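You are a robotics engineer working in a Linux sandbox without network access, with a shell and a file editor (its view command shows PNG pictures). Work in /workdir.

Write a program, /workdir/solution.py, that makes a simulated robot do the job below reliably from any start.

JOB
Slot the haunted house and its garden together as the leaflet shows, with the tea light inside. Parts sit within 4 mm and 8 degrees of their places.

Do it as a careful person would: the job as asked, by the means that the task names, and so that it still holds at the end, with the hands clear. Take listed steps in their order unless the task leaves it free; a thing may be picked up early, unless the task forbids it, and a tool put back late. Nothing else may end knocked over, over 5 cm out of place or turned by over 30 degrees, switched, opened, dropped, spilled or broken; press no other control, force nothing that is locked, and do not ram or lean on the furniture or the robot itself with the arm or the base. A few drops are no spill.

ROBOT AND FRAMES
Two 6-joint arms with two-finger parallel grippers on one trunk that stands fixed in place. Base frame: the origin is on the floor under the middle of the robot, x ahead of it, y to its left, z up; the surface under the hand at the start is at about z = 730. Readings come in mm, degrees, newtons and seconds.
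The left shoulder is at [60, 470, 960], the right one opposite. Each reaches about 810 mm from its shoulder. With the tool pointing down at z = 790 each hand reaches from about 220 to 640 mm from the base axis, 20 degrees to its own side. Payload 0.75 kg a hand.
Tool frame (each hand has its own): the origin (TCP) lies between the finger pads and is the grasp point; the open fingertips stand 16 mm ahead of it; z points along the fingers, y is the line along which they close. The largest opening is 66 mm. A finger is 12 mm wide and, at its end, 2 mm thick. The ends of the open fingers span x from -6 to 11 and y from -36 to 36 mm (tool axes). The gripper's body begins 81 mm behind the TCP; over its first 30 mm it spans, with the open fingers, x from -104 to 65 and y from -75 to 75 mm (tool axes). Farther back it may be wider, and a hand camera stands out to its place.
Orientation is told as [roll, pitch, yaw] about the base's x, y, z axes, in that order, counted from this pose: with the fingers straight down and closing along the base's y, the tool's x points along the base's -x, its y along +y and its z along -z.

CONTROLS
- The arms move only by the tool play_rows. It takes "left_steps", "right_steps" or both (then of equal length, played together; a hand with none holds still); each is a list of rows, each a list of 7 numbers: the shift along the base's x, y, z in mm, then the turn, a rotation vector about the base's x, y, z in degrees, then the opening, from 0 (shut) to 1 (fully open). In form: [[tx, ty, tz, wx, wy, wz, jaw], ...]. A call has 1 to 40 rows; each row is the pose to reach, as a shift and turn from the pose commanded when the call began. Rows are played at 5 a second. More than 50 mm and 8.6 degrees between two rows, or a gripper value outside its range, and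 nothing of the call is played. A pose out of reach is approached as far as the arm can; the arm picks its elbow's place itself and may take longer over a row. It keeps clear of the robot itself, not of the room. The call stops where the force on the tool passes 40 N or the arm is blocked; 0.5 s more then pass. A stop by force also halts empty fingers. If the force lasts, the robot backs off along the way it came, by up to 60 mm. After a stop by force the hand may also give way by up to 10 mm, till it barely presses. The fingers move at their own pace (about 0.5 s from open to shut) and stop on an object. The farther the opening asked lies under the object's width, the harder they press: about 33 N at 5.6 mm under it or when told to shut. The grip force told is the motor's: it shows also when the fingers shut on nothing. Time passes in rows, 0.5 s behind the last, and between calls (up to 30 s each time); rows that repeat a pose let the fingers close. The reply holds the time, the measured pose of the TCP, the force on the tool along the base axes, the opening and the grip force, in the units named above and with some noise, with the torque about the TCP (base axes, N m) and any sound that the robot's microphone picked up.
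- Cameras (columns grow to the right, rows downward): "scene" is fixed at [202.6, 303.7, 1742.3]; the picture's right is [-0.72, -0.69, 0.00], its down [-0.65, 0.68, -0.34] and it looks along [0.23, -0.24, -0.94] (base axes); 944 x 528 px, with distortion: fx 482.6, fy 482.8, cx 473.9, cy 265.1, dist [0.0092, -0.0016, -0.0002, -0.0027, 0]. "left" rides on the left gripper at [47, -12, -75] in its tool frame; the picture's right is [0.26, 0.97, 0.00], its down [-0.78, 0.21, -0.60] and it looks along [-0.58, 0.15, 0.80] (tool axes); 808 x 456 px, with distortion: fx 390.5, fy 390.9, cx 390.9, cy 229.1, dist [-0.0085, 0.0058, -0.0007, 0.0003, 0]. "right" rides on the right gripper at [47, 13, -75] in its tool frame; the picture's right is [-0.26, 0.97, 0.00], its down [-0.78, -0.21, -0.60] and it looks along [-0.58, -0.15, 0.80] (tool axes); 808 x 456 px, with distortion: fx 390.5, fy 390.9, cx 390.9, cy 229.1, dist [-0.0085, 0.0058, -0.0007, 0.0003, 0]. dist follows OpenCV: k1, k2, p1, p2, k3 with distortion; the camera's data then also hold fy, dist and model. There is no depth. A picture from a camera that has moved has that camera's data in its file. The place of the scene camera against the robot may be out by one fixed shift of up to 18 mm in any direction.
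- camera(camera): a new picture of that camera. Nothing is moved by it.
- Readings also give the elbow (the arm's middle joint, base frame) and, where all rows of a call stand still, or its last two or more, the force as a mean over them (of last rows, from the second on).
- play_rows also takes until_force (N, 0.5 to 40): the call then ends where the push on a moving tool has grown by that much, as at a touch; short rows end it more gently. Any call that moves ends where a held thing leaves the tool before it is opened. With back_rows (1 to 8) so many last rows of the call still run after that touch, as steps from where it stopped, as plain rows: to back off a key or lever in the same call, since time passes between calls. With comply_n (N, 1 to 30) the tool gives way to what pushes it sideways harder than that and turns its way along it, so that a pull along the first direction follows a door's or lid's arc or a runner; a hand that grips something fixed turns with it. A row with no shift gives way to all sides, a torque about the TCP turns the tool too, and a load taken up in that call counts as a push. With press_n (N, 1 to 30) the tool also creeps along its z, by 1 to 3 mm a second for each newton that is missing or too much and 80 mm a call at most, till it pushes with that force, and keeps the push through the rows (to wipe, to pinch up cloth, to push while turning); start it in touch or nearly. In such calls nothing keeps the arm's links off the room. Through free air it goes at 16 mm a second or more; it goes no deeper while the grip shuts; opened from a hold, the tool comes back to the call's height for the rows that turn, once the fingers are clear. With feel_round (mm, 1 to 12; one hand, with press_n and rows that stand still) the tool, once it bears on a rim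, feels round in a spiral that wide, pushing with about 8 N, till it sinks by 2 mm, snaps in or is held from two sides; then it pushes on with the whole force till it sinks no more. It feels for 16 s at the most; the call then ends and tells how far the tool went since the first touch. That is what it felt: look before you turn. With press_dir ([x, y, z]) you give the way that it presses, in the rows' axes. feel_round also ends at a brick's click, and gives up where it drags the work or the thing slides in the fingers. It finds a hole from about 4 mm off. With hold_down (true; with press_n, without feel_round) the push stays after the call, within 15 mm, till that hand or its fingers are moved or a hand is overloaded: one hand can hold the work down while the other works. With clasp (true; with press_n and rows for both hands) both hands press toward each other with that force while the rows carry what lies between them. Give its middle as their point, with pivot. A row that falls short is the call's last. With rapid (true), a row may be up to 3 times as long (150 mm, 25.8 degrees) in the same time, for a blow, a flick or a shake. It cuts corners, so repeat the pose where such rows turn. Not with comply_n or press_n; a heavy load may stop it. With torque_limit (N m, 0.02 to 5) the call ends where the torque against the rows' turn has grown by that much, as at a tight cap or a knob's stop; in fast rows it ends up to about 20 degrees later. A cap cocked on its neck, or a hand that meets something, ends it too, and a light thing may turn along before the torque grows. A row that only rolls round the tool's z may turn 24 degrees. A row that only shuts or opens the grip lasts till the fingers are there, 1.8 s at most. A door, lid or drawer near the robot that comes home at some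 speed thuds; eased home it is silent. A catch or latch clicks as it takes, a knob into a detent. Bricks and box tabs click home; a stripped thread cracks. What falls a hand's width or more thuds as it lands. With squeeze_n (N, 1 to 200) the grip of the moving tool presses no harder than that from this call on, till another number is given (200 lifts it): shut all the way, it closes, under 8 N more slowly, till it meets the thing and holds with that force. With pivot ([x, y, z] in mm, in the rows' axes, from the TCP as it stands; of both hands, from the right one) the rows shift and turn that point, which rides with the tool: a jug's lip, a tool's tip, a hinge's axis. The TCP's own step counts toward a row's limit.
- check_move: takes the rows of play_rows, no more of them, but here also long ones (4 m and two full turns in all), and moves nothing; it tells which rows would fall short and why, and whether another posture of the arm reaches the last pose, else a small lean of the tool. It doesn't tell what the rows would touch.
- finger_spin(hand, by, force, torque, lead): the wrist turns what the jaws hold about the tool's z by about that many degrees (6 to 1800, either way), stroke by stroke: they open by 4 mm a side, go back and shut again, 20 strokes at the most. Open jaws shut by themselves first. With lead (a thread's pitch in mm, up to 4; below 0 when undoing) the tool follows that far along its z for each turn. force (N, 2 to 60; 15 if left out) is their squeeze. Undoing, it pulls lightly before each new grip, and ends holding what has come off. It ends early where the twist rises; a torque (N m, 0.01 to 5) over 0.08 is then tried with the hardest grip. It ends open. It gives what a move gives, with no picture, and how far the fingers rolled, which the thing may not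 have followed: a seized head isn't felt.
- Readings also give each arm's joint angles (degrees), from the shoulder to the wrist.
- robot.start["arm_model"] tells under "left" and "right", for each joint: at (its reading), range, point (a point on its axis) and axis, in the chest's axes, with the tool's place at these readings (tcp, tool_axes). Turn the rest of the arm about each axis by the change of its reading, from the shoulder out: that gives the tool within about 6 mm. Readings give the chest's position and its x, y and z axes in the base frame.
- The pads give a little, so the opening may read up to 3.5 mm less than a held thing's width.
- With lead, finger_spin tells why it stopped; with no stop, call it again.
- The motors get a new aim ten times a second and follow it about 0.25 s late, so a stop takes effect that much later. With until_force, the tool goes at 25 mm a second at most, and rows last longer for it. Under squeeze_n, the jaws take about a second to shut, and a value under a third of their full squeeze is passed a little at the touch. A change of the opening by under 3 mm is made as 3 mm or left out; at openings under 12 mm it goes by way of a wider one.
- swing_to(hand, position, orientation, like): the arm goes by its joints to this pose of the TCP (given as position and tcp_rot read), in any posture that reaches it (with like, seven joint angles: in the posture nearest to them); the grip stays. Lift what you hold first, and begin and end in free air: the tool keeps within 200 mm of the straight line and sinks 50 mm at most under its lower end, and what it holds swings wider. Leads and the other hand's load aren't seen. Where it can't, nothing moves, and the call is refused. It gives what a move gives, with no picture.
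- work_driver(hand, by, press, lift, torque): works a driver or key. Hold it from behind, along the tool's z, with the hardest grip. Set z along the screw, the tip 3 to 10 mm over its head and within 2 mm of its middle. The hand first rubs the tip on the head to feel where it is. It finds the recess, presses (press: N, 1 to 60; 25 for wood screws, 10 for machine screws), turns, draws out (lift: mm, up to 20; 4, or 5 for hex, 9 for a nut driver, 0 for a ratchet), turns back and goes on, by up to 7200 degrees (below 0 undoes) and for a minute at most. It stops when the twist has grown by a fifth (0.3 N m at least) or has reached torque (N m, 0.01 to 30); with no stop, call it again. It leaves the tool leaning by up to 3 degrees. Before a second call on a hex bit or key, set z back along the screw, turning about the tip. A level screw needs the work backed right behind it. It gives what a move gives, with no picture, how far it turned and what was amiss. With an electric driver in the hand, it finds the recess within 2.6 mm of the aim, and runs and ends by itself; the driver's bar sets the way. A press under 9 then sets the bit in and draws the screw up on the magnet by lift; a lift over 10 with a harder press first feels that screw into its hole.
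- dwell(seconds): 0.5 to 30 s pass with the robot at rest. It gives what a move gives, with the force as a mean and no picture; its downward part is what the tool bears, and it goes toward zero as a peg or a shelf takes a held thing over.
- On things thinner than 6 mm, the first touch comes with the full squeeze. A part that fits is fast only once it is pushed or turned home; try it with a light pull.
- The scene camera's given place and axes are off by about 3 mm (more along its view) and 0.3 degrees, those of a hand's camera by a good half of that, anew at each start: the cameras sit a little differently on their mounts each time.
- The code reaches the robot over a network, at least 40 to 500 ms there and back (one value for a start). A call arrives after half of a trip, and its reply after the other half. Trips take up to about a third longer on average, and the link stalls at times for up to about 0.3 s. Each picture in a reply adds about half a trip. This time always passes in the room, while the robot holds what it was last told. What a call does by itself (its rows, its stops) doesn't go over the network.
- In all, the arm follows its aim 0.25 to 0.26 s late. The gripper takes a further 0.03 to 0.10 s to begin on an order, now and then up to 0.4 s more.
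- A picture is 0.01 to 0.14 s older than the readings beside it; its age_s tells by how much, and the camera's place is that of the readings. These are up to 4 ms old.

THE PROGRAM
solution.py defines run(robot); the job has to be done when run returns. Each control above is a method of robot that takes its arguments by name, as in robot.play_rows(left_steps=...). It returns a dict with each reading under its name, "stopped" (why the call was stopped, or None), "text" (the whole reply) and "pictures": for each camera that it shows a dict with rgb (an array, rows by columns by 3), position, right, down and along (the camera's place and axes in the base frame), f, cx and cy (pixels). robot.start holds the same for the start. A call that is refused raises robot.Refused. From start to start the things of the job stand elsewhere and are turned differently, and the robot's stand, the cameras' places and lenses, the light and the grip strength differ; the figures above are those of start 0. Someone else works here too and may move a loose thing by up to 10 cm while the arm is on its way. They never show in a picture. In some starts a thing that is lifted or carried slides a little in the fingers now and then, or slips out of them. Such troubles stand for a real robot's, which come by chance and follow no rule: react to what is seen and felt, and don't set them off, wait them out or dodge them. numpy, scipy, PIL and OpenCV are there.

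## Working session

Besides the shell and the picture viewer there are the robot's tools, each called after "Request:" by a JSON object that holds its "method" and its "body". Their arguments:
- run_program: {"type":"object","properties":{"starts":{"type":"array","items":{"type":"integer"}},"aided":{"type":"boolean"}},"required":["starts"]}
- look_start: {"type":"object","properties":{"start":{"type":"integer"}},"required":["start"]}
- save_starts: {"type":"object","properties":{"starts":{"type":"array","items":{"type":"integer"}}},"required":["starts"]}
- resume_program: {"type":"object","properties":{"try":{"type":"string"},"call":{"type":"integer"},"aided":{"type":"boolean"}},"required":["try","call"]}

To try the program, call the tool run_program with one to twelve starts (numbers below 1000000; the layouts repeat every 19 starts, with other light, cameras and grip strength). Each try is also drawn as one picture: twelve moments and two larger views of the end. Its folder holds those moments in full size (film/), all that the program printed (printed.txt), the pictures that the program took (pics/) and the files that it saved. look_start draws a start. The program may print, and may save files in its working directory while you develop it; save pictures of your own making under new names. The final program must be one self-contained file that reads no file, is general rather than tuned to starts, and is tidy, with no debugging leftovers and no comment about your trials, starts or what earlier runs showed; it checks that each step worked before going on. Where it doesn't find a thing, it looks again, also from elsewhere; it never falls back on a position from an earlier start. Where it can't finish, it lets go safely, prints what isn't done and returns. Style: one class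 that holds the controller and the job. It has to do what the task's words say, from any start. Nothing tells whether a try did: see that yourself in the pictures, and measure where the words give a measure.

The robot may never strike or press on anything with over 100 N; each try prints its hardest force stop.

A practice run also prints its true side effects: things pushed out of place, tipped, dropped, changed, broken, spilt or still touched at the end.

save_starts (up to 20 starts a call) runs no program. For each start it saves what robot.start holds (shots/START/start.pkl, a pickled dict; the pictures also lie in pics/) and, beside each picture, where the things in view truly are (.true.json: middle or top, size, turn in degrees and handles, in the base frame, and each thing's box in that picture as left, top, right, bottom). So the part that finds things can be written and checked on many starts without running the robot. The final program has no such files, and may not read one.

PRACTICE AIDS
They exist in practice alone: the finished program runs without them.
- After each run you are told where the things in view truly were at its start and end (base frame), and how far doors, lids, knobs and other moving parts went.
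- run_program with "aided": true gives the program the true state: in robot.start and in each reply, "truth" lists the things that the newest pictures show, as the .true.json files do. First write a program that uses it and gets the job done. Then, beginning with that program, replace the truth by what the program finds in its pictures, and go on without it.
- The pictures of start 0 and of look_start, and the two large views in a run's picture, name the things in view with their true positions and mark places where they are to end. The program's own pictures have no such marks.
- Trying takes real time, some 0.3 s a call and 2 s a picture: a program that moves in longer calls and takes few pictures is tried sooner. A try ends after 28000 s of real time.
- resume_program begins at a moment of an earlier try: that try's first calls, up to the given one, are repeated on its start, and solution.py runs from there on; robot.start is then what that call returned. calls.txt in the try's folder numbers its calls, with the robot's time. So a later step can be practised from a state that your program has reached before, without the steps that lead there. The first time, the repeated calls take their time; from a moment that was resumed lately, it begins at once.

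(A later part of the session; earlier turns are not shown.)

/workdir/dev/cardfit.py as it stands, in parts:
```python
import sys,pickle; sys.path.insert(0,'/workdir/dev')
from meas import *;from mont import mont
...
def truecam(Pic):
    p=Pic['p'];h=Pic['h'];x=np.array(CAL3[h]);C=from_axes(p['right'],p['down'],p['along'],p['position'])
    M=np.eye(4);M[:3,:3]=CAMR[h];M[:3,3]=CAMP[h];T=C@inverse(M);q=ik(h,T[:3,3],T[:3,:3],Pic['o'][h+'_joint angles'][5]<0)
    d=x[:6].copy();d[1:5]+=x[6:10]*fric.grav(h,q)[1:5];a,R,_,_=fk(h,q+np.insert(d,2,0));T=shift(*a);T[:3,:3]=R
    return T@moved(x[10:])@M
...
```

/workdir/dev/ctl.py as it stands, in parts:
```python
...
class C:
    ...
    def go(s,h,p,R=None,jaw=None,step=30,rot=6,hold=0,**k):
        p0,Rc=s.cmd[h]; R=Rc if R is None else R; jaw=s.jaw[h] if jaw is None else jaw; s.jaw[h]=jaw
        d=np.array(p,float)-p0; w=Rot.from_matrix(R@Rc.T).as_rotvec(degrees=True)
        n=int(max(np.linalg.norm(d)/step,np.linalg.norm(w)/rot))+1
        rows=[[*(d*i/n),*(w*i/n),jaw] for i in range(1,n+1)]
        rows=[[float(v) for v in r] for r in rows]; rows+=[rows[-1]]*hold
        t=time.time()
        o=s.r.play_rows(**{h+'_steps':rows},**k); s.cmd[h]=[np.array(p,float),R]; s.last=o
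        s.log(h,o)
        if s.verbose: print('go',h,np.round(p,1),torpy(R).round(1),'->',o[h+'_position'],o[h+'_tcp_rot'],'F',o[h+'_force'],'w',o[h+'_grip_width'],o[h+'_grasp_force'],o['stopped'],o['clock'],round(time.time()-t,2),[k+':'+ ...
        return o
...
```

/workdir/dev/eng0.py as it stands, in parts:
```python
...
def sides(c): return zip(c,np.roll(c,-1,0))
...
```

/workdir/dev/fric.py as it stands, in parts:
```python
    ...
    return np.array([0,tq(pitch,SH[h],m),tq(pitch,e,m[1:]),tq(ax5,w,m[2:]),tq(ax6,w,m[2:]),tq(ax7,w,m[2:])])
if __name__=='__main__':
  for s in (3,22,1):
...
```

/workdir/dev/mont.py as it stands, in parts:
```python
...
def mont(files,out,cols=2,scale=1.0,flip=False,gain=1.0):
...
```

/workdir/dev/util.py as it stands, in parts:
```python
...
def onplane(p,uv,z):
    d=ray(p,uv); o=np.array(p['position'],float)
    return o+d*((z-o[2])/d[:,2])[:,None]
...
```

View /workdir/pics/g.png

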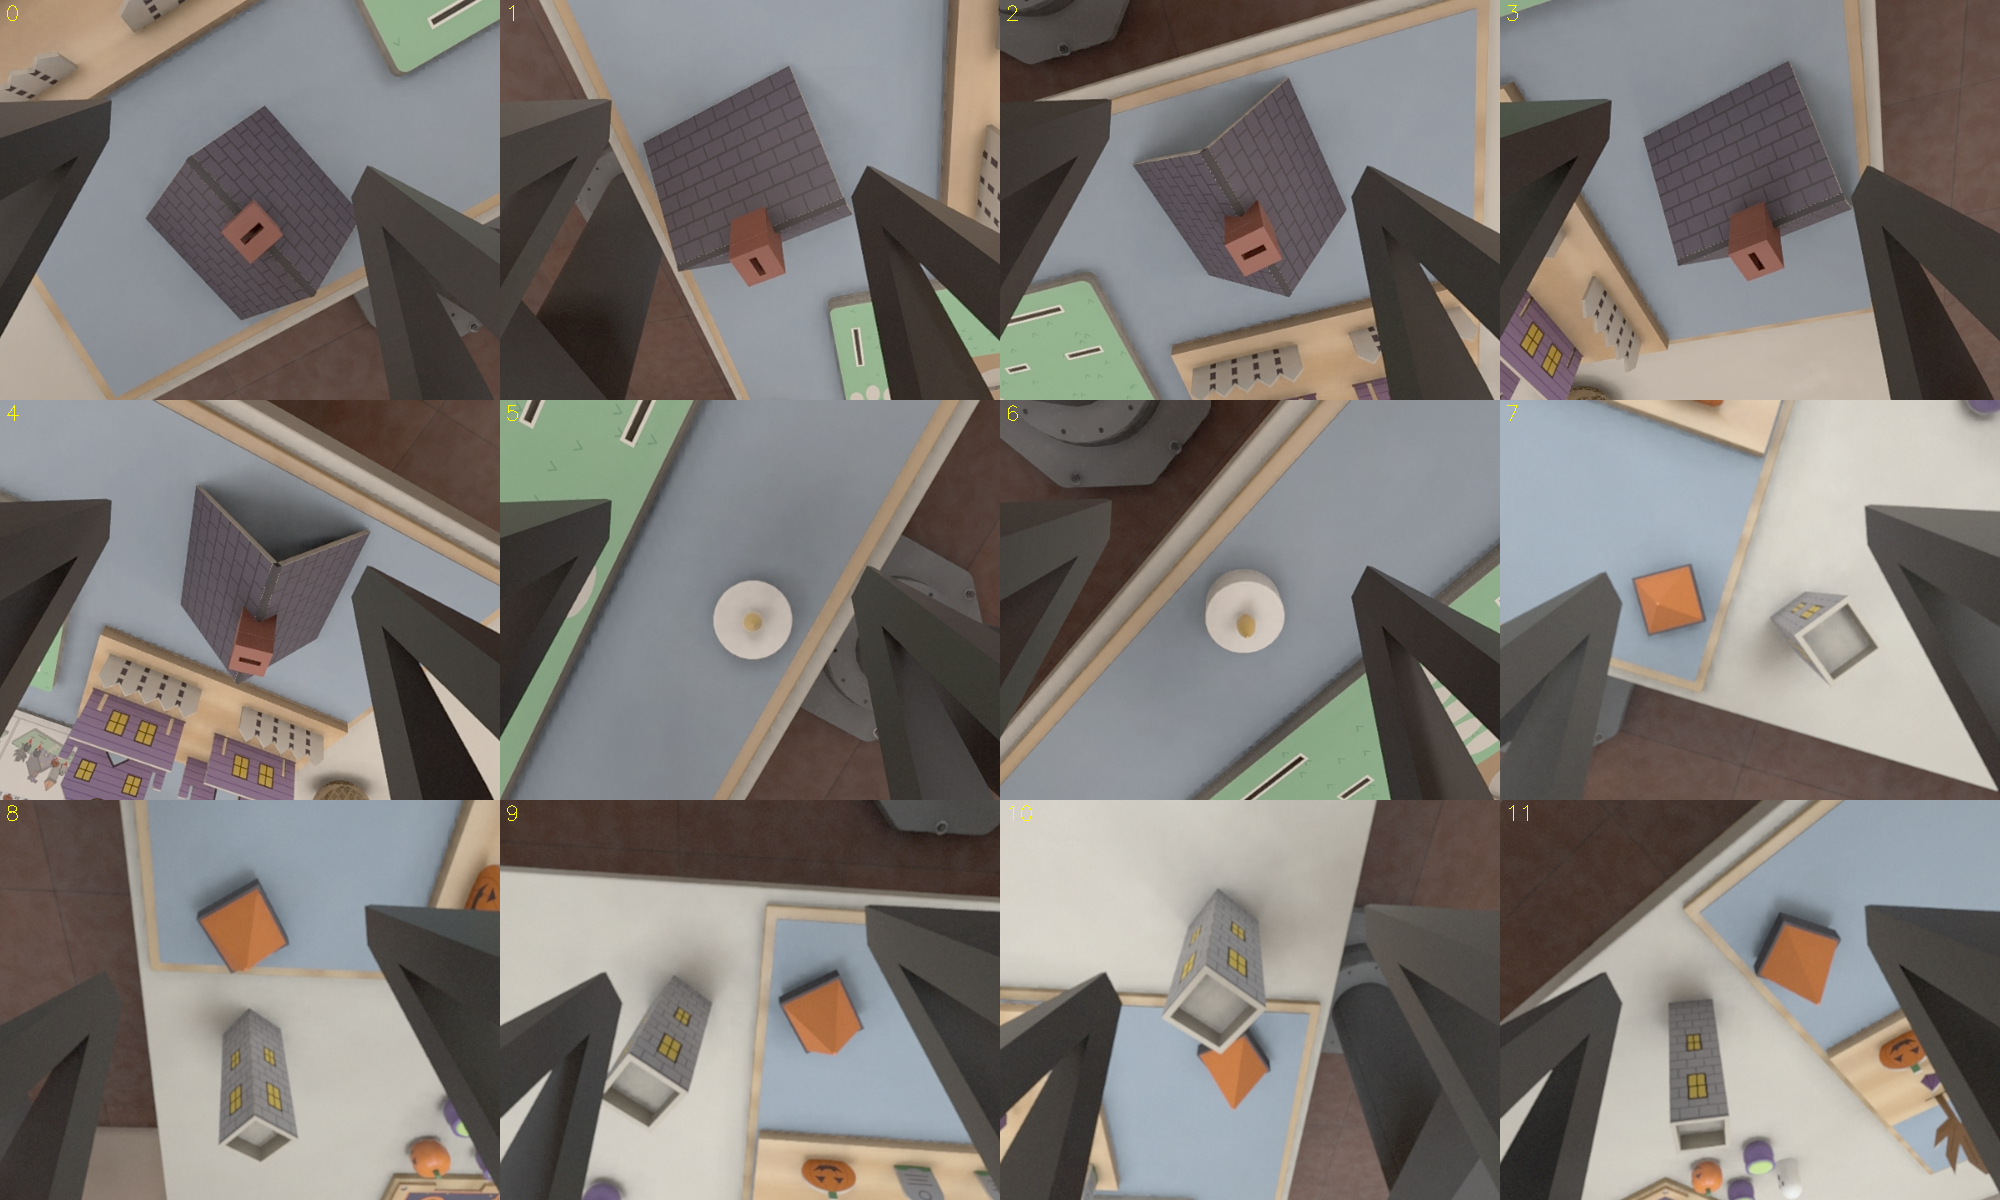

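```bash
cd /workdir && cat > src/a_geom.py <<'E'
"""Slots a card haunted house and its garden together, as its leaflet shows.

Lengths are in mm and angles in degrees. Every thing, hand and camera is a
frame in one tree. Edge models of the things are fitted to the pictures of the
hand cameras, which places the things and calibrates the arms. One hand sets a
part while the other watches; a part that no single arm can both fetch and set
changes hands on its way.
"""
import itertools
from types import SimpleNamespace as Record

import cv2
import numpy as np
from scipy.optimize import least_squares
from scipy.spatial import ConvexHull, cKDTree
from scipy.spatial.transform import Rotation

# ------------------------------------------------------------------ geometry

X, Y, Z = np.eye(3)


def length(vectors):
    return np.linalg.norm(vectors, axis=-1)


def unit(vectors):
    return np.asarray(vectors, float) / length(vectors)[..., None]


def shift(offset):
    """The pose, or poses, for a shift."""
    pose = np.tile(np.eye(4), np.shape(offset)[:-1] + (1, 1))
    pose[..., :3, 3] = offset
    return pose


def turn(axis, degrees):
    """The pose, or poses, for a turn about a unit axis."""
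    x, y, z = axis
    cross = np.array([[0, -z, y, 0], [z, 0, -x, 0], [-y, x, 0, 0], [0, 0, 0, 0]])
    angle = np.radians(degrees)[..., None, None]
    return np.eye(4) + np.sin(angle) * cross + (1 - np.cos(angle)) * (cross @ cross)


def moved(step):
    """The pose for a shift and a rotation vector."""
    pose = shift(step[:3])
    pose[:3, :3] = cv2.Rodrigues(np.radians(np.asarray(step[3:], float)))[0]
    return pose


def step_of(pose):
    """The shift and the rotation vector of a pose, or of poses."""
    spin = Rotation.from_matrix(pose[..., :3, :3]).as_rotvec(degrees=True)
    return np.concatenate([pose[..., :3, 3], spin], axis=-1)


inverse = np.linalg.inv


def carry(pose, points):
    """Points of a frame, or of frames, in the parent frame."""
    turned = np.asarray(points, float) @ np.swapaxes(pose[..., :3, :3], -1, -2)
    return turned + (pose[:3, 3] if pose.ndim == 2 else pose[..., None, :3, 3])


def from_axes(x, y, z, origin=(0, 0, 0)):
    left, _, right = np.linalg.svd(np.array([x, y, z], float).T)
    pose = shift(origin)
    pose[:3, :3] = left @ right
    return pose


def about(point, pose):
    """The same turn, made about a point."""
    return shift(point) @ pose @ shift(-np.asarray(point, float))


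def between(start, end, shares):
    """Poses on the straight way from one pose to another."""
    step = step_of(inverse(start) @ end)
    return np.array([start @ moved(step * share) for share in shares])


def heading(vectors):
    return np.degrees(np.arctan2(vectors[..., 1], vectors[..., 0]))


def angle_between(a, b):
    return np.degrees(np.arccos(np.clip((unit(a) * unit(b)).sum(-1), -1, 1)))


def frame(name, parent=None, local=np.eye(4), **details):
    return Record(name=name, parent=parent, local=local, **details)


def world(node):
    return node.local if node.parent is None else world(node.parent) @ node.local


def rides_on(node, other):
    return node is not None and (node is other or rides_on(node.parent, other))


def attach(node, parent):
    """Hangs a frame under another one, or under none, without moving it."""
    pose = world(node)
    node.parent = parent
    node.local = pose if parent is None else inverse(world(parent)) @ pose


E
cat > src/b_arm.py <<'E'
# ---------------------------------------------------------------------- arms

MIRROR = {"left": -1, "right": 1}
TOOL_DOWN = np.diag([-1.0, 1.0, -1.0, 1.0])
UPPER_ARM, FOREARM, WRIST_TO_TOOL = np.array([59.55, 0, 300]), 300.0, 199.8
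JOINT_LOW = np.array([-100, -90, 24, -165, 14, -168])
JOINT_HIGH = np.array([120, 66, 165, 165, 118, 168])
# (joint that carries it, kg, place in that joint's frame)
MASSES = [(1, 0.8, (39, 0, 195)), (2, 0.75, (0, 0, 165)), (5, 0.75, (-20, 0, 95))]
FULL_OPENING = 66.0


def shoulder(side):
    return np.array([60.0, -470.0 * MIRROR[side], 960.0])


def joint_axes(side):
    roll = MIRROR[side] * Z
    return roll, Y, Y, roll, Y, roll


def joint_frames(side, joints):
    offsets = shoulder(side), 0 * Z, UPPER_ARM, FOREARM * Z, 0 * Z, 0 * Z
    frames, pose = [], np.eye(4)
    for offset, axis, angle in zip(offsets, joint_axes(side), np.moveaxis(joints, -1, 0)):
        pose = pose @ shift(offset) @ turn(axis, angle)
        frames.append(pose)
    return frames


def tool_pose(side, joints):
    return joint_frames(side, joints)[-1] @ shift(WRIST_TO_TOOL * Z)


def joints_for(side, poses):
    """The joint angles for tool poses, elbow up; NaN where out of reach."""
    wrist = poses[..., :3, 3] - WRIST_TO_TOOL * poses[..., :3, 2] - shoulder(side)
    span, upper = length(wrist), length(UPPER_ARM)
    crook = np.degrees(np.arctan2(UPPER_ARM[0], UPPER_ARM[2]))
    with np.errstate(invalid="ignore"):
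        bend = np.arccos((span ** 2 - upper ** 2 - FOREARM ** 2) / (2 * upper * FOREARM))
        rise = np.arccos((span ** 2 + upper ** 2 - FOREARM ** 2) / (2 * upper * span))
    waist, elbow = heading(wrist), np.degrees(bend) + crook
    lift = angle_between(wrist, Z) - np.degrees(rise) - crook
    rest = turn(Y, -lift - elbow) @ turn(Z, -waist) @ poses
    twist, pitch = heading(rest[..., :3, 2]), angle_between(rest[..., :3, 2], Z)
    roll = heading(rest[..., 2, :2] * (-1, 1))
    sign = MIRROR[side]
    return np.stack([sign * waist, lift, elbow, sign * twist, pitch, sign * roll], axis=-1)


def joint_room(joints):
    """How far the joints are from their nearest limit; below zero beyond it."""
    room = np.minimum(joints - JOINT_LOW, JOINT_HIGH - joints).min(-1)
    return np.nan_to_num(room, nan=-99.0)


def gravity_loads(side, joints):
    """The torque of the arm's own weight on each joint, in N m."""
    frames = joint_frames(side, joints)
    loads = np.zeros(np.shape(joints))
    for carrier, mass, place in MASSES:
        centre = frames[carrier][..., :3, :] @ (*place, 1)
        for j, axis in enumerate(joint_axes(side)[:carrier + 1]):
            lever, hinge = centre - frames[j][..., :3, 3], frames[j][..., :3, :3] @ axis
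            moment = lever[..., 0] * hinge[..., 1] - lever[..., 1] * hinge[..., 0]
            loads[..., j] += 0.00981 * mass * moment
    return loads


def joint_errors(side, calibration, joints):
    """How far the links stand from the motors' readings: offsets, and flex under load."""
    return calibration[:6] + calibration[6:12] * gravity_loads(side, joints)


def read_pose(reply, side):
    pose = shift(reply[side + "_position"])
    pose[:3, :3] = Rotation.from_euler("xyz", reply[side + "_tcp_rot"], degrees=True).as_matrix()
    return pose @ TOOL_DOWN


def picture_pose(picture):
    return from_axes(picture["right"], picture["down"], picture["along"], picture["position"])


E
cat > src/c_shapes.py <<'E'
# -------------------------------------------------------------------- shapes

ANY = (np.nan,) * 3
GREEN, EARTH, STONE = (118, 162, 113), (152, 112, 78), (203, 184, 164)
RIM, SLOT, WOOD, BOARD = (225, 210, 188), (45, 38, 30), (190, 148, 104), (178, 168, 150)
PURPLE, YELLOW, INK, WHITE = (135, 98, 160), (225, 180, 55), (50, 46, 48), (215, 205, 190)
GREY, MOSS, ORANGE, VIOLET = (140, 135, 135), (65, 108, 62), (215, 100, 42), (85, 55, 108)
BLACK, BROWN, SLATE, BRICK = (42, 36, 36), (112, 72, 42), (62, 54, 66), (145, 72, 58)
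CARD, TAB, SLAB = 3.0, 9.0, 12.0


def sides_of(corners):
    return zip(corners, np.roll(corners, -1, axis=0))


def normal_of(corners):
    return unit(np.cross(corners, np.roll(corners, -1, axis=0)).sum(0))


def rectangle(u, v, half_u, half_v):
    return [(u + a * half_u, v + b * half_v) for a, b in ((-1, -1), (1, -1), (1, 1), (-1, 1))]


def arc(u, v, radius_u, radius_v, first, last, count):
    angles = np.radians(np.linspace(first, last, count))
    return list(zip(u + radius_u * np.cos(angles), v + radius_v * np.sin(angles)))


def oval(u, v, radius_u, radius_v, count=20):
    swell = 1 + (np.pi / count) ** 2 / 3
    return arc(u, v, radius_u * swell, radius_v * swell, 0, 360 - 360 / count, count)


def flipped(outline):
    return [(-u, v) for u, v in outline[::-1]]


def mirrored(half):
    """A whole outline from its right half, which runs upward."""
    return half + [point for point in flipped(half) if abs(point[0]) > 1e-6]


def level(outline, z):
    return np.array([(u, v, z) for u, v in outline])


def prism(outline, low, high, colour, rim_colour):
    """Faces as (corners, colour); corners run anticlockwise as seen from outside."""
    walls = [(np.array([(*a, low), (*b, low), (*b, high), (*a, high)]), rim_colour)
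             for a, b in sides_of(outline)]
    return [(level(outline, high), colour), (level(outline[::-1], low), colour)] + walls


def spaced(a, b, pitch):
    count = max(1, round(length(b - a) / pitch))
    return a + np.outer((np.arange(count) + 0.5) / count, b - a)


def face_points(corners, pitch):
    """Points along the rim of a face and over its inside."""
    normal, along = normal_of(corners), unit(corners[1] - corners[0])
    plane = from_axes(along, np.cross(normal, along), normal, corners[0])
    flat = carry(inverse(plane), corners)[:, :2].astype(np.float32)
    grid = itertools.product(*(np.arange(a, b, pitch) for a, b in zip(flat.min(0), flat.max(0))))
    inside = [(u, v, 0) for u, v in grid if cv2.pointPolygonTest(flat, (u, v), True) > pitch / 2]
    rim = [spaced(a, b, pitch) for a, b in sides_of(corners)]
    return np.vstack([corners, *rim, carry(plane, np.reshape(inside, (-1, 3)))])


def thinned(points, pitch):
    return points[np.unique(np.round(points / pitch), axis=0, return_index=True)[1]]


def hull_planes(corners):
    return np.unique(ConvexHull(corners).equations.round(5), axis=0)


def shape(faces, prints=(), blocks=(), sheet=None):
    """The model of a thing: its edges with the colours on both sides, and its bulk.

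    A print is (corners, colour, colour around it). Blocks are the convex pieces
    that hide what lies behind them; a card has a sheet in their stead.
    """
    rims, lines = {}, []
    for corners, colour in faces:
        normal = normal_of(corners)
        for a, b in sides_of(corners):
            breadth = np.abs((corners - a) @ np.cross(normal, unit(b - a))).max()
            rims[tuple(np.r_[a, b].round(2))] = np.r_[normal, colour, breadth]
    for ends, left in rims.items():
        back = ends[3:] + ends[:3]
        if back not in rims or ends < back:
            right = rims.get(back, np.r_[left[:3], ANY, 99])
            lines.append((np.array(ends[:3]), np.array(ends[3:]), left, right))
    for corners, colour, ground in prints:
        normal = normal_of(corners)
        lines += [(a, b, np.r_[normal, colour, 99], np.r_[normal, ground, 99])
                  for a, b in sides_of(corners)]
    rows = np.array([np.r_[point, unit(b - a), left, right]
                     for a, b, left, right in lines for point in spaced(a, b, 2.5)])
    both = rows[:, 6:].reshape(-1, 2, 7)
    cloud = thinned(np.vstack([face_points(corners, 5.0) for corners, _ in faces]), 2.0)
    middle = (cloud.min(0) + cloud.max(0)) / 2
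    return Record(points=rows[:, :3], along=rows[:, 3:6], normals=both[..., :3],
                  colours=both[..., 3:6], breadths=both[..., 6], cloud=cloud, middle=middle,
                  radius=length(cloud - middle).max(), sheet=sheet,
                  blocks=[hull_planes(block) for block in blocks])


def corners_of(faces):
    return np.vstack([corners for corners, _ in faces])


def on_sheet(sheet, u, v):
    """How far points of a card's plane lie inside its outline; below zero outside."""
    column, row = (np.clip(np.nan_to_num(w) * 2 + 250, 0, 499).astype(int) for w in (u, v))
    return sheet[row, column]


def card(half, colour, prints=(), holes=()):
    """A card printed alike on both faces: x across, y through, z up from its seat."""
    outline, upright = mirrored(half), turn(X, 90)
    filled = np.zeros((500, 500), np.uint8)
    for value, polygon in [(1, outline)] + [(0, hole) for hole in holes]:
        cv2.fillPoly(filled, [np.round(np.array(polygon) * 2 + 249.5).astype(int)], value)
    inside, outside = (cv2.distanceTransform(m, cv2.DIST_L2, 5) for m in (filled, 1 - filled))
    faces = [(carry(upright, corners), paint)
             for corners, paint in prism(outline, -CARD / 2, CARD / 2, colour, BOARD)]
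    marks = [(carry(turn(Z, back) @ upright, level(polygon, CARD / 2)), paint, ground)
             for polygon, paint, ground in prints for back in (0, 180)]
    return shape(faces, marks, sheet=(inside - outside) / 2)


def pair(polygon, colour, ground):
    return [(polygon, colour, ground), (flipped(polygon), colour, ground)]


def tab(half_width, middle=0.0):
    right = [(half_width - 1.5, -TAB), (half_width, 1.5 - TAB), (half_width, 0)]
    return [(middle + u, v) for u, v in (flipped(right) + right if middle else right)]


def gable_wall(opening, frame_around, windows):
    half = tab(9, 24) + [(54, 0), (54, 46), (45.8, 46), (43.8, 44), (43.8, 30), (40.2, 30),
                         (40.2, 70), (0, 115)]
    prints = [(oval(0, 82, 9.6, 9.6), YELLOW, ANY), (opening, ANY, INK),
              (frame_around, INK, PURPLE)]
    return card(half, PURPLE, prints + windows, [opening])


def slit(depth):
    return [(0, depth), (1.8, depth), (1.8, 2), (3.8, 0)]


def cards():
    picket = [(8.6, 24), (0, 33)]
    gaps = [mark for u in (8.6, 25.8) for v, half in ((2.4, 2.3), (12.35, 3.35))
            for mark in pair(rectangle(u, v, 2.2, half), INK, WHITE)]
    boughs = [(19.5, 0), (10.5, 10.3), (9.7, 38), (26, 44.5), (38, 61), (20, 54), (30.5, 72),
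              (31.5, 91), (13, 66), (14.7, 86), (8, 102)]
    grin = [(0, 6.4), (7.2, 7.4), (13.2, 14.3), (7, 11.9), (5, 13.8), (2.7, 11.3)]
    return {
        "door wall": gable_wall(mirrored([(10, 0), (10, 26), (0, 36)]),
                                mirrored([(12.4, 0), (12.4, 27), (0, 39.3)]),
                                pair(rectangle(24, 50, 7, 9), YELLOW, ANY)),
        "window wall": gable_wall(rectangle(0, 34, 13, 13), rectangle(0, 34, 15.5, 15.5), []),
        "side wall": card([(30.2, 0), (32.2, 2), (32.2, 30), (35.8, 30), (35.8, 2), (37.8, 0),
                           (47, 0), (47, 63)], PURPLE,
                          pair(rectangle(14, 36, 7.2, 10.3), YELLOW, ANY)),
        "bat": card(tab(6) + [(8.5, 0), (6, 10), (14, 14), (21, 11), (28.7, 15.8), (24, 30),
                              (7, 22), (5, 33), (0, 28)], VIOLET),
        "black tree": card(tab(14) + boughs + [(u, 102 - v) for u, v in slit(54)[::-1]], BLACK),
        "brown tree": card(slit(48) + boughs, BROWN),
        "gravestone": card(tab(10) + [(16, 0)] + arc(0, 27, 16, 16, 0, 90, 7), GREY,
                           [(rectangle(0, v, half, 0.7), INK, GREY)
                            for v, half in ((11.3, 10), (15.7, 8), (20.1, 10))]),
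        "pumpkin": card(tab(7) + arc(0, 15, 23, 18.4, -54, 82, 11) + [(2.5, 41)], ORANGE,
                        pair([(2.7, 19), (12, 19), (7.5, 25.8)], INK, ORANGE)
                        + [(mirrored(grin), INK, ORANGE)]),
        "ghost": card(tab(12.5) + [(19, 0), (15, 25), (22, 34.3), (14, 35.3)]
                      + arc(0, 44, 14, 14, 0, 90, 7), WHITE,
                      pair(oval(5, 46.2, 2.35, 3.45, 10), INK, WHITE)
                      + [(oval(0, 36.3, 2.9, 4, 10), INK, WHITE)]),
        "fence": card(tab(25) + [(43, 0)] + [(u + step, v) for step in (34.4, 17.2, 0)
                                             for u, v in picket], WHITE, gaps),
    }


def slab(half_u, half_v, colour, rim_colour, prints=()):
    faces = prism(rectangle(0, 0, half_u, half_v), -SLAB, 0, colour, rim_colour)
    return shape(faces, prints, [corners_of(faces)])


def garden():
    """The base: x along it, y from its fences to its house, z up from its top."""
    slots = [(u, v, 9.5) for u in (-39, 9) for v in (4, 72)] + [
        (98, 52, 14.5), (-118, -38, 13), (-62, -38, 7.5), (56, -38, 10.5), (116, -38, 10.5),
        (-95, -82, 25.5), (84, -82, 25.5)]
    prints = [(rectangle(-15, 38, 42, 34), EARTH, GREEN), (oval(-15, 38, 18.8, 18.8), ANY, EARTH),
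              (rectangle(-116, 50, 20.25, 20.25), RIM, GREEN),
              (rectangle(-116, 50, 18.5, 18.5), (80, 68, 55), RIM)]
    for u, v, half in slots:
        prints += [(rectangle(u, v, half, 1.8), SLOT, RIM),
                   (rectangle(u, v, half + 1.7, 3.55), RIM, GREEN)]
    prints += [(oval(-19 + 8 * (k % 2), -10 - 16 * k, 15, 6.5), STONE, GREEN) for k in range(6)]
    return slab(150, 100, GREEN, ANY, [(level(p, 0), a, b) for p, a, b in prints])


def tea_light(r=18, h=16, fr=3.5, top=35):
    body = prism(oval(0, 0, r, r, 24), 0, h, WHITE, WHITE)
    flame = prism(oval(0, 0, fr, fr, 6), h, top, ANY, ANY)
    return shape(body + flame, blocks=[corners_of(body), corners_of(flame)])


def roof(e=54, ez=2, rz=63, L=48, cu=12, cv=12, top=84, su=6.5, sv=1.8, ie=51.8):
    """x across the ridge, z up from the eaves."""
    slope = (rz - ez) / e
    section = [(ie, 0), (e, ez), (0, rz), (0, ie * slope)]
    panel = [(carry(turn(X, 90), corners), colour)
             for corners, colour in prism(section, -L, L, BOARD, SLATE)]
    other = [(carry(turn(Z, 180), corners), colour) for corners, colour in panel]
    chimney = prism(rectangle(0, 0, cu, cv), rz - cu * slope, top, BRICK, BRICK)
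    pieces = [[face for k, face in enumerate(half) if k != 4] for half in (panel, other)] + [chimney]
    return shape(sum(pieces, []), [(level(rectangle(0, 0, su, sv), top), SLOT, BRICK)],
                 [corners_of(piece) for piece in pieces])


def tower(r=18, h=114, s=15, w=6, z0=45, z1=85, wh=9):
    faces = prism(rectangle(0, 0, r, r), 0, h, WHITE, GREY)
    windows = [(carry(turn(Z, yaw) @ turn(X, 90), level(rectangle(0, v, w, wh), r)), YELLOW, ANY)
               for v in (z0, z1) for yaw in range(0, 360, 90)]
    socket = (level(rectangle(0, 0, s, s), h), ANY, WHITE)
    return shape(faces, windows + [socket], [corners_of(faces)])


def cap(r=22, t=10, p=21, top=50, plug=14.5, deep=10):
    """z up from its seat on the tower."""
    plate = prism(rectangle(0, 0, r, r), 0, t, SLATE, SLATE)
    spire = [(np.array([a, b, (0, 0, top)]), ORANGE) for a, b in sides_of(level(rectangle(0, 0, p, p), t))]
    peg = prism(rectangle(0, 0, plug, plug), -deep, 0, ANY, ANY)
    return shape(plate + spire + peg, blocks=[corners_of(plate + spire), corners_of(peg)])


def box(low, high):
    return np.array(list(itertools.product(*zip(low, high))), float)


def gripper_pieces(side, opening):
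    """Convex pieces of a gripper in its tool frame; the first two are the fingers."""
    sections = [(16, -4, 9, 2.5), (0, -10, 13, 10), (-22, -20, 22, 20), (-45, -29, 30, 25),
                (-68, -29, 30, 30)]
    finger = np.array([(x, opening / 2 + y, z) for z, low, high, thick in sections
                       for x in (low, high) for y in (0, thick)])
    lens = 12.5 * MIRROR[side]
    return [finger, finger * (1, -1, 1), box((-38, -77, -100), (32, 77, -66)),
            box((30, lens - 12, -88), (65, lens + 12, -68)),
            box((-135, -26, -132), (-38, 26, -95)), box((-32, -36, -232), (32, 36, -100))]


E
cat > src/d_vision.py <<'E'
# -------------------------------------------------------------------- vision

TONE_AXES = np.array([[0.7, 7, 0], [0.7, -7, -7], [0.7, 0, 7]], np.float32)


def tone(rgb):
    """Colour in units in which light and shade count for little."""
    return np.log(np.asarray(rgb, np.float32) + 22) @ TONE_AXES


def likeness(a, b):
    gap = a - b
    return np.nan_to_num(np.exp(-0.5 * np.einsum("...k,...k", gap, gap)))


def lit(colours, rise):
    """The tones of faces whose normals point upward by that share."""
    return tone(colours * np.interp(rise, (-1, 0, 1), (0.42, 0.6, 1.0))[..., None])


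def make_view(picture, parent, local, gain):
    lens = np.array([[picture["f"], 0, picture["cx"]], [0, picture["fy"], picture["cy"]], Z])
    plain = cv2.undistort(np.asarray(picture["rgb"]), lens, np.array(picture["dist"], float))
    rgb = cv2.GaussianBlur(plain.astype(np.float32), (0, 0), 0.6) / np.float32(gain)
    return frame("view", parent, local, lens=lens, rgb=rgb, tones=tone(rgb),
                 size=np.array(rgb.shape[1::-1]), screens=[])


def pixels(view, points):
    seen = carry(inverse(world(view)), points)
    depth = np.maximum(seen[..., 2:], 1e-3)
    return seen[..., :2] / depth * np.diag(view.lens)[:2] + view.lens[:2, 2]


def in_frame(view, spots, border=4):
    return ((spots > border) & (spots < view.size - border)).all(-1)


def behind_block(eye, points, planes, margin):
    """Whether the lines from the eye to the points pass through a convex block."""
    start = planes[:, :3] @ eye + planes[:, 3] - margin
    end = points @ planes[:, :3].T + planes[:, 3] - margin
    with np.errstate(all="ignore"):
        share = start / (start - end)
    entry = np.where((start > 0) & (end <= 0), share, 0).max(1)
    leave = np.where((start <= 0) & (end > 0), share, 1).min(1)
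    return (entry < leave) & ~((start > 0) & (end > 0)).any(1)


def behind_sheet(eye, points, sheet, margin):
    hidden = np.zeros(len(points), bool)
    for face in (-CARD / 2, CARD / 2):
        with np.errstate(all="ignore"):
            share = (face - eye[1]) / (points[:, 1] - eye[1])
            hit = eye + share[:, None] * (points - eye)
        short = (share > 0) & ((1 - share) * length(points - eye) > 0.6)
        hidden |= short & (on_sheet(sheet, hit[:, 0], hit[:, 2]) > -margin)
    return hidden


def hidden_by_things(eye, points, things, own=None):
    hidden, rays = np.zeros(len(points), bool), unit(points - eye)
    for thing in things:
        pose, model = world(thing), thing.shape
        to_middle = carry(pose, model.middle) - eye
        near = (rays @ to_middle) ** 2 > to_middle @ to_middle - (model.radius + 2) ** 2
        near &= ~hidden
        if near.any():
            back, margin = inverse(pose), -0.3 if thing is own else 0.7
            ends = carry(back, eye), carry(back, points[near])
            for planes in model.blocks:
                hidden[near] |= behind_block(*ends, planes, margin)
            if model.sheet is not None:
                hidden[near] |= behind_sheet(*ends, model.sheet, margin)
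    return hidden


def hidden_by_robot(view, points):
    """The view's screens are the blocks of the robot, in the camera's frame."""
    seen, hidden = carry(inverse(world(view)), points), np.zeros(len(points), bool)
    for planes in view.screens:
        hidden |= behind_block(0 * Z, seen, planes, 0.5)
    return hidden


def expected_edges(view, thing, things):
    """The edge points of a thing that a view should show, with the tones on both sides."""
    model, pose, camera = thing.shape, world(thing), world(view)
    points, focal = carry(pose, model.points), view.lens[0, 0]
    to_eye = carry(inverse(pose), camera[:3, 3]) - model.points
    distance = length(to_eye)
    facing = np.einsum("nsk,nk->ns", model.normals, to_eye) / distance[:, None]
    wide = (facing > 0.06) & (facing * model.breadths * focal / distance[:, None] > 2.2)
    tones = np.where(wide[..., None], lit(model.colours, model.normals @ pose[2, :3]), np.nan)
    spots = pixels(view, points)
    along = pixels(view, carry(pose, model.points + model.along)) - spots
    stretch = length(along)
    keep = np.flatnonzero(
        ~np.isnan(tones).all((1, 2)) & (likeness(tones[:, 0], tones[:, 1]) < 0.7)
        & (stretch * distance / focal > 0.25) & in_frame(view, spots))
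    keep = keep[~hidden_by_robot(view, points[keep])]
    keep = keep[~hidden_by_things(camera[:3, 3], points[keep], things, thing)]
    return Record(view=view, thing=thing, points=model.points[keep], spots=spots[keep],
                  across=along[keep, ::-1] * (-1, 1) / stretch[keep, None],
                  tones=tones[keep].astype(np.float32), weight=np.minimum(1, stretch[keep]))


def sample(image, spots):
    spots = spots.astype(np.float32)
    return cv2.remap(image, spots[..., 0], spots[..., 1], cv2.INTER_LINEAR,
                     borderMode=cv2.BORDER_REPLICATE)


def contrast(tones, before, after):
    """How much better the tones on the two sides of an edge fit than they would if swapped."""
    left, right = tones[..., 0, :], tones[..., 1, :]
    known = np.maximum(1, (~np.isnan(tones[..., 0])).sum(-1))
    return (likeness(before, left) - likeness(after, left)
            + likeness(after, right) - likeness(before, right)) / known


def match_edges(edges, reach):
    """Seeks each edge point across its edge, up to so many pixels off."""
    offsets = np.arange(-reach - 1.5, reach + 1.6, 0.5)
    rgb = sample(edges.view.rgb, edges.spots[:, None] + edges.across[:, None] * offsets[:, None])
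    tones, offsets = tone(rgb), offsets[3:-3]
    slope = length(rgb[:, 4:-2] - rgb[:, 2:-4])
    peak = np.zeros(slope.shape, bool)
    peak[:, 1:-1] = (slope[:, 1:-1] >= slope[:, :-2]) & (slope[:, 1:-1] > slope[:, 2:])
    score = peak * (slope > 3) * contrast(edges.tones[:, None], tones[:, :-6], tones[:, 6:])
    best = np.clip((score * (1 - 0.3 * (offsets / reach) ** 2)).argmax(1), 1, len(offsets) - 2)
    rows = np.arange(len(best))
    before, top, after = (slope[rows, best + k] for k in (-1, 0, 1))
    fine = np.clip(0.25 * (before - after) / (before - 2 * top + after - 1e-6), -0.5, 0.5)
    edges.found = edges.spots + edges.across * (offsets[best] + fine)[:, None]
    edges.matched = score[rows, best] > 0.12


def best_offset(view, edge_sets, reach):
    """The shift in the picture at which the expected edges fit best."""
    spots, across, tones = (np.concatenate([getattr(edges, key) for edges in edge_sets])
                            for key in ("spots", "across", "tones"))
    best, pitch = np.zeros(2), max(1.0, reach / 12)
    some = np.linspace(0, len(spots) - 1, min(200, len(spots))).astype(int)
    for span, step in ((reach, pitch), (pitch, 1.0))[:1 + (pitch > 1)]:
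        line = np.arange(-span, span + 0.1, step)
        offsets = best + np.stack(np.meshgrid(line, line), axis=-1).reshape(-1, 1, 2)
        before, after = (sample(view.tones, spots[some] + offsets + gap * across[some])
                         for gap in (-1 - step / 2, 1 + step / 2))
        best = offsets[contrast(tones[some], before, after).sum(1).argmax(), 0]
    return best


def edge_equations(edges, nodes):
    """How far each edge point misses, and how steps of the free frames would move it."""
    view, camera = edges.view, world(edges.view)
    points = carry(world(edges.thing), edges.points)
    seen = carry(inverse(camera), points)
    edges.miss = ((edges.found - pixels(view, points)) * edges.across).sum(1)
    across = edges.across * np.diag(view.lens)[:2]
    pull = np.c_[across, -(across * seen[:, :2]).sum(1) / seen[:, 2]] / seen[:, 2:]
    slopes = np.zeros((len(points), len(nodes), 6))
    for k, node in enumerate(nodes):
        sign = rides_on(edges.thing, node) - rides_on(view, node)
        if sign:
            pose = world(node)
            local = pull @ camera[:3, :3].T @ pose[:3, :3]
            lever = np.radians(np.cross(carry(inverse(pose), points), local))
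            slopes[:, k] = sign * np.c_[local, lever]
    return slopes.reshape(len(points), -1)


def fit(views, targets, things, free, search=0, reaches=(6, 4, 2.5, 2)):
    """Moves the free frames until the targets' edges lie on those in the views.

    free lists (frame, how far it may be out along and about its own axes).
    """
    nodes, starts = [node for node, _ in free], [node.local for node, _ in free]
    prior = np.concatenate([doubt for _, doubt in free]).astype(float) ** -2
    for stage, reach in enumerate(reaches):
        edge_sets = []
        for view in views:
            shown = [expected_edges(view, thing, things) for thing in targets]
            shown = [edges for edges in shown if len(edges.spots)]
            offset = best_offset(view, shown, search) if shown and search and not stage else 0
            for edges in shown:
                edges.spots = edges.spots + offset
                match_edges(edges, reach)
            edge_sets += shown
        for repeat in range(4):
            scale = search if search and not stage and not repeat else max(0.5, reach / 4)
            gone = [step_of(inverse(start) @ node.local) for start, node in zip(starts, nodes)]
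            information, pull = np.diag(prior), -prior * np.concatenate(gone)
            for edges in edge_sets:
                slopes = edge_equations(edges, nodes)
                weight = edges.matched * edges.weight / (1 + (edges.miss / scale) ** 2)
                information += slopes.T @ (slopes * weight[:, None])
                pull += slopes.T @ (weight * edges.miss)
            for node, step in zip(nodes, np.linalg.solve(information, pull).reshape(-1, 6)):
                node.local = node.local @ moved(step)
    return Record(edges=edge_sets, doubt=inverse(information))


def agreement(result, thing, view=None):
    """How many of a thing's expected edge points a fit found, and their share."""
    hits = [edges.matched & (np.abs(edges.miss) < 1.1) for edges in result.edges
            if edges.thing is thing and (view is None or edges.view is view)]
    count = sum(int(hit.sum()) for hit in hits)
    return count, count / max(1, sum(map(len, hits)))


E
cat > dev/build.py <<'E'
import glob,sys
def source(): return ''.join(open(f).read() for f in sorted(glob.glob('/workdir/src/[a-z]_*.py')))
if __name__=='__main__':
    open(sys.argv[1] if len(sys.argv)>1 else '/workdir/dev/job.py','w').write(source().rstrip()+'\n')
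E
cat > dev/dbg.py <<'E'
import cv2,numpy as np
import job as J
np.set_printoptions(suppress=True,precision=2,linewidth=200)
def draw(v,es,k=1,gain=1.0,crop=False,gamma=.75):
    im=cv2.resize((255*np.clip(v.rgb*gain/255,0,1)**gamma).astype(np.uint8),None,fx=k,fy=k,interpolation=cv2.INTER_CUBIC)[...,::-1].copy();A=[]
    for e in es:
        if e.view is not v: continue
        uv=J.pixels(v,J.carry(J.world(e.thing),e.points));ok=e.matched&(np.abs(e.miss)<1.1) if hasattr(e,'miss') else np.ones(len(uv),bool);A.append(uv)
        for p,o in zip(uv,ok): cv2.circle(im,tuple(np.round(((p+.5)*k-.5)*8).astype(int)),6 if k>1 else 4,(0,255,0) if o else (0,0,255),-1,cv2.LINE_AA,3)
    if crop and A:
        A=np.vstack(A);lo=np.maximum(A.min(0)-15,0)*k;hi=(A.max(0)+15)*k;im=im[int(lo[1]):int(hi[1]),int(lo[0]):int(hi[0])]
    return im
E
python3 dev/build.py && cat > dev/solidfit.py <<'E'
import sys,pickle,time; sys.path.insert(0,'/workdir/dev')
import cardfit as CF,inspect
from job import *;from dbg import draw;from mont import mont
def view_of(Pic):
    h=Pic['h'];hand=frame('hand',None,CF.truecam(Pic));v=make_view(Pic['p'],hand,np.eye(4),.88 if h=='left' else 1.)
    M=inverse(picture_pose(Pic['p']))@read_pose(Pic['o'],h)
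    v.screens=[hull_planes(carry(M,p)) for p in gripper_pieces(h,Pic['o'][h+'_grip_width'])[:2]];return v
def paramfit(fn,names,views,pose,par=None,doubt=(5,5,.05,.01,.01,10),search=12,others=(),rounds=3):
    par={**{k:v.default for k,v in inspect.signature(fn).parameters.items()},**(par or {})};t=frame('t',None,pose,shape=fn(**par))
    cam0=[v.parent.local for v in views]
    for it in range(rounds):
        for v,c in zip(views,cam0): v.parent.local=c
        free=[(t,doubt)]+[(v.parent,[.4]*3+[.1]*3) for v in views]
        r=fit(views,[t],[t,*others],free,search=search if it==0 else 0,reaches=(8,6,5,4) if it<rounds-1 else (4,3,2))
        nodes=[f for f,_ in free];D=[]
        for n in names:
            s2=fn(**{**par,n:par[n]+.011});D.append((s2.points-t.shape.points)/.011 if s2.points.shape==t.shape.points.shape else 0*t.shape.points)
        A=[];b=[];w=[];tree=cKDTree(t.shape.points)
        for e in r.edges:
            S=edge_equations(e,nodes);i=tree.query(e.points)[1];A.append(np.c_[S,np.array([(S[:,:3]*d[i]).sum(1) for d in D]).T]);b.append(e.miss);w.append(e.matched*e.weight)
        A,b,w=np.vstack(A),np.concatenate(b),np.concatenate(w);pr=np.r_[np.concatenate([d for _,d in free]),[3]*len(names)]**-2.;x=np.zeros(A.shape[1])
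        for sc in(4,2,1,.7,.5):
            ww=w/(1+((b-A@x)/sc)**2);H=A.T@(A*ww[:,None])+np.diag(pr);x=np.linalg.solve(H,A.T@(ww*b))
        for n,d in zip(names,x[-len(names):]): par[n]+=d
        t.local=t.local@moved(x[:6]);t.shape=fn(**par)
    for v,c in zip(views,cam0): v.parent.local=c
    r=fit(views,[t],[t,*others],free,reaches=(3,2));sd=np.sqrt(np.diag(inverse(H)))[-len(names):]
    print(fn.__name__,{n:f'{par[n]:.2f}({s:.2f})' for n,s in zip(names,sd)},step_of(t.local),agreement(r,t))
    return [draw(v,r.edges,2.5,crop=True) for v in views]
if __name__=='__main__':
    L=pickle.load(open('runs/009_start3/log.pkl','rb'))['pics'];V=[view_of(p) for p in L]
    from util import tri
    def T(*obs):
        o=[]
        for i,(x,y) in obs:
            C=world(V[i]);o.append((dict(L[i]['p'],position=C[:3,3],right=C[:3,0],down=C[:3,1],along=C[:3,2]),(x-500*(i%4)+150,y-400*(i//4))))
        return tri(o)
    print('cap apex',T((7,(1658,604)),(10,(1234,1108)),(11,(1818,1003))),'tower',T((7,(1830,684)),(8,(260,1161))),T((7,(1830,684)),(11,(1678,1149))))
    for i,c in((7,(1668,598)),(7,(1690,564)),(7,(1633,579)),(7,(1649,635)),(7,(1705,620))): print(CF.onplane(dict(L[i]['p'],position=world(V[i])[:3,3],right=world(V[i])[:3,0],down=world(V[i])[:3,1],along=world(V[i])[:3,2]),(c[0]-1350,c[1]-400),758))
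    for c in((1844,595),(1877,648),(1830,684),(1793,635)): print(CF.onplane(dict(L[i]['p'],position=world(V[i])[:3,3],right=world(V[i])[:3,0],down=world(V[i])[:3,1],along=world(V[i])[:3,2]),(c[0]-1350,c[1]-400),844))
    ims=paramfit(roof,['e','ez','rz','L','cu','cv','top','su','sv'],V[:5],shift((354,316,739))@turn(Z,103))
    ims+=paramfit(tea_light,['r','h'],V[5:7],shift((316,29,739)))
    mont(ims,'pics/g.png',4,.8)
E
python3 dev/solidfit.py
```

```text
Traceback (most recent call last):
  File "/workdir/dev/solidfit.py", line 31, in <module>
    L=pickle.load(open('runs/009_start3/log.pkl','rb'))['pics'];V=[view_of(p) for p in L]
                                                                   ~~~~~~~^^^
  File "/workdir/dev/solidfit.py", line 5, in view_of
    h=Pic['h'];hand=frame('hand',None,CF.truecam(Pic));v=make_view(Pic['p'],hand,np.eye(4),.88 if h=='left' else 1.)
                                      ~~~~~~~~~~^^^^^
  File "/workdir/dev/cardfit.py", line 35, in truecam
    d=x[:6].copy();d[1:5]+=x[6:10]*fric.grav(h,q)[1:5];a,R,_,_=fk(h,q+np.insert(d,2,0));T=shift(*a);T[:3,:3]=R
                                                                                          ~~~~~^^^^
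TypeError: shift() takes 1 positional argument but 3 were given
```

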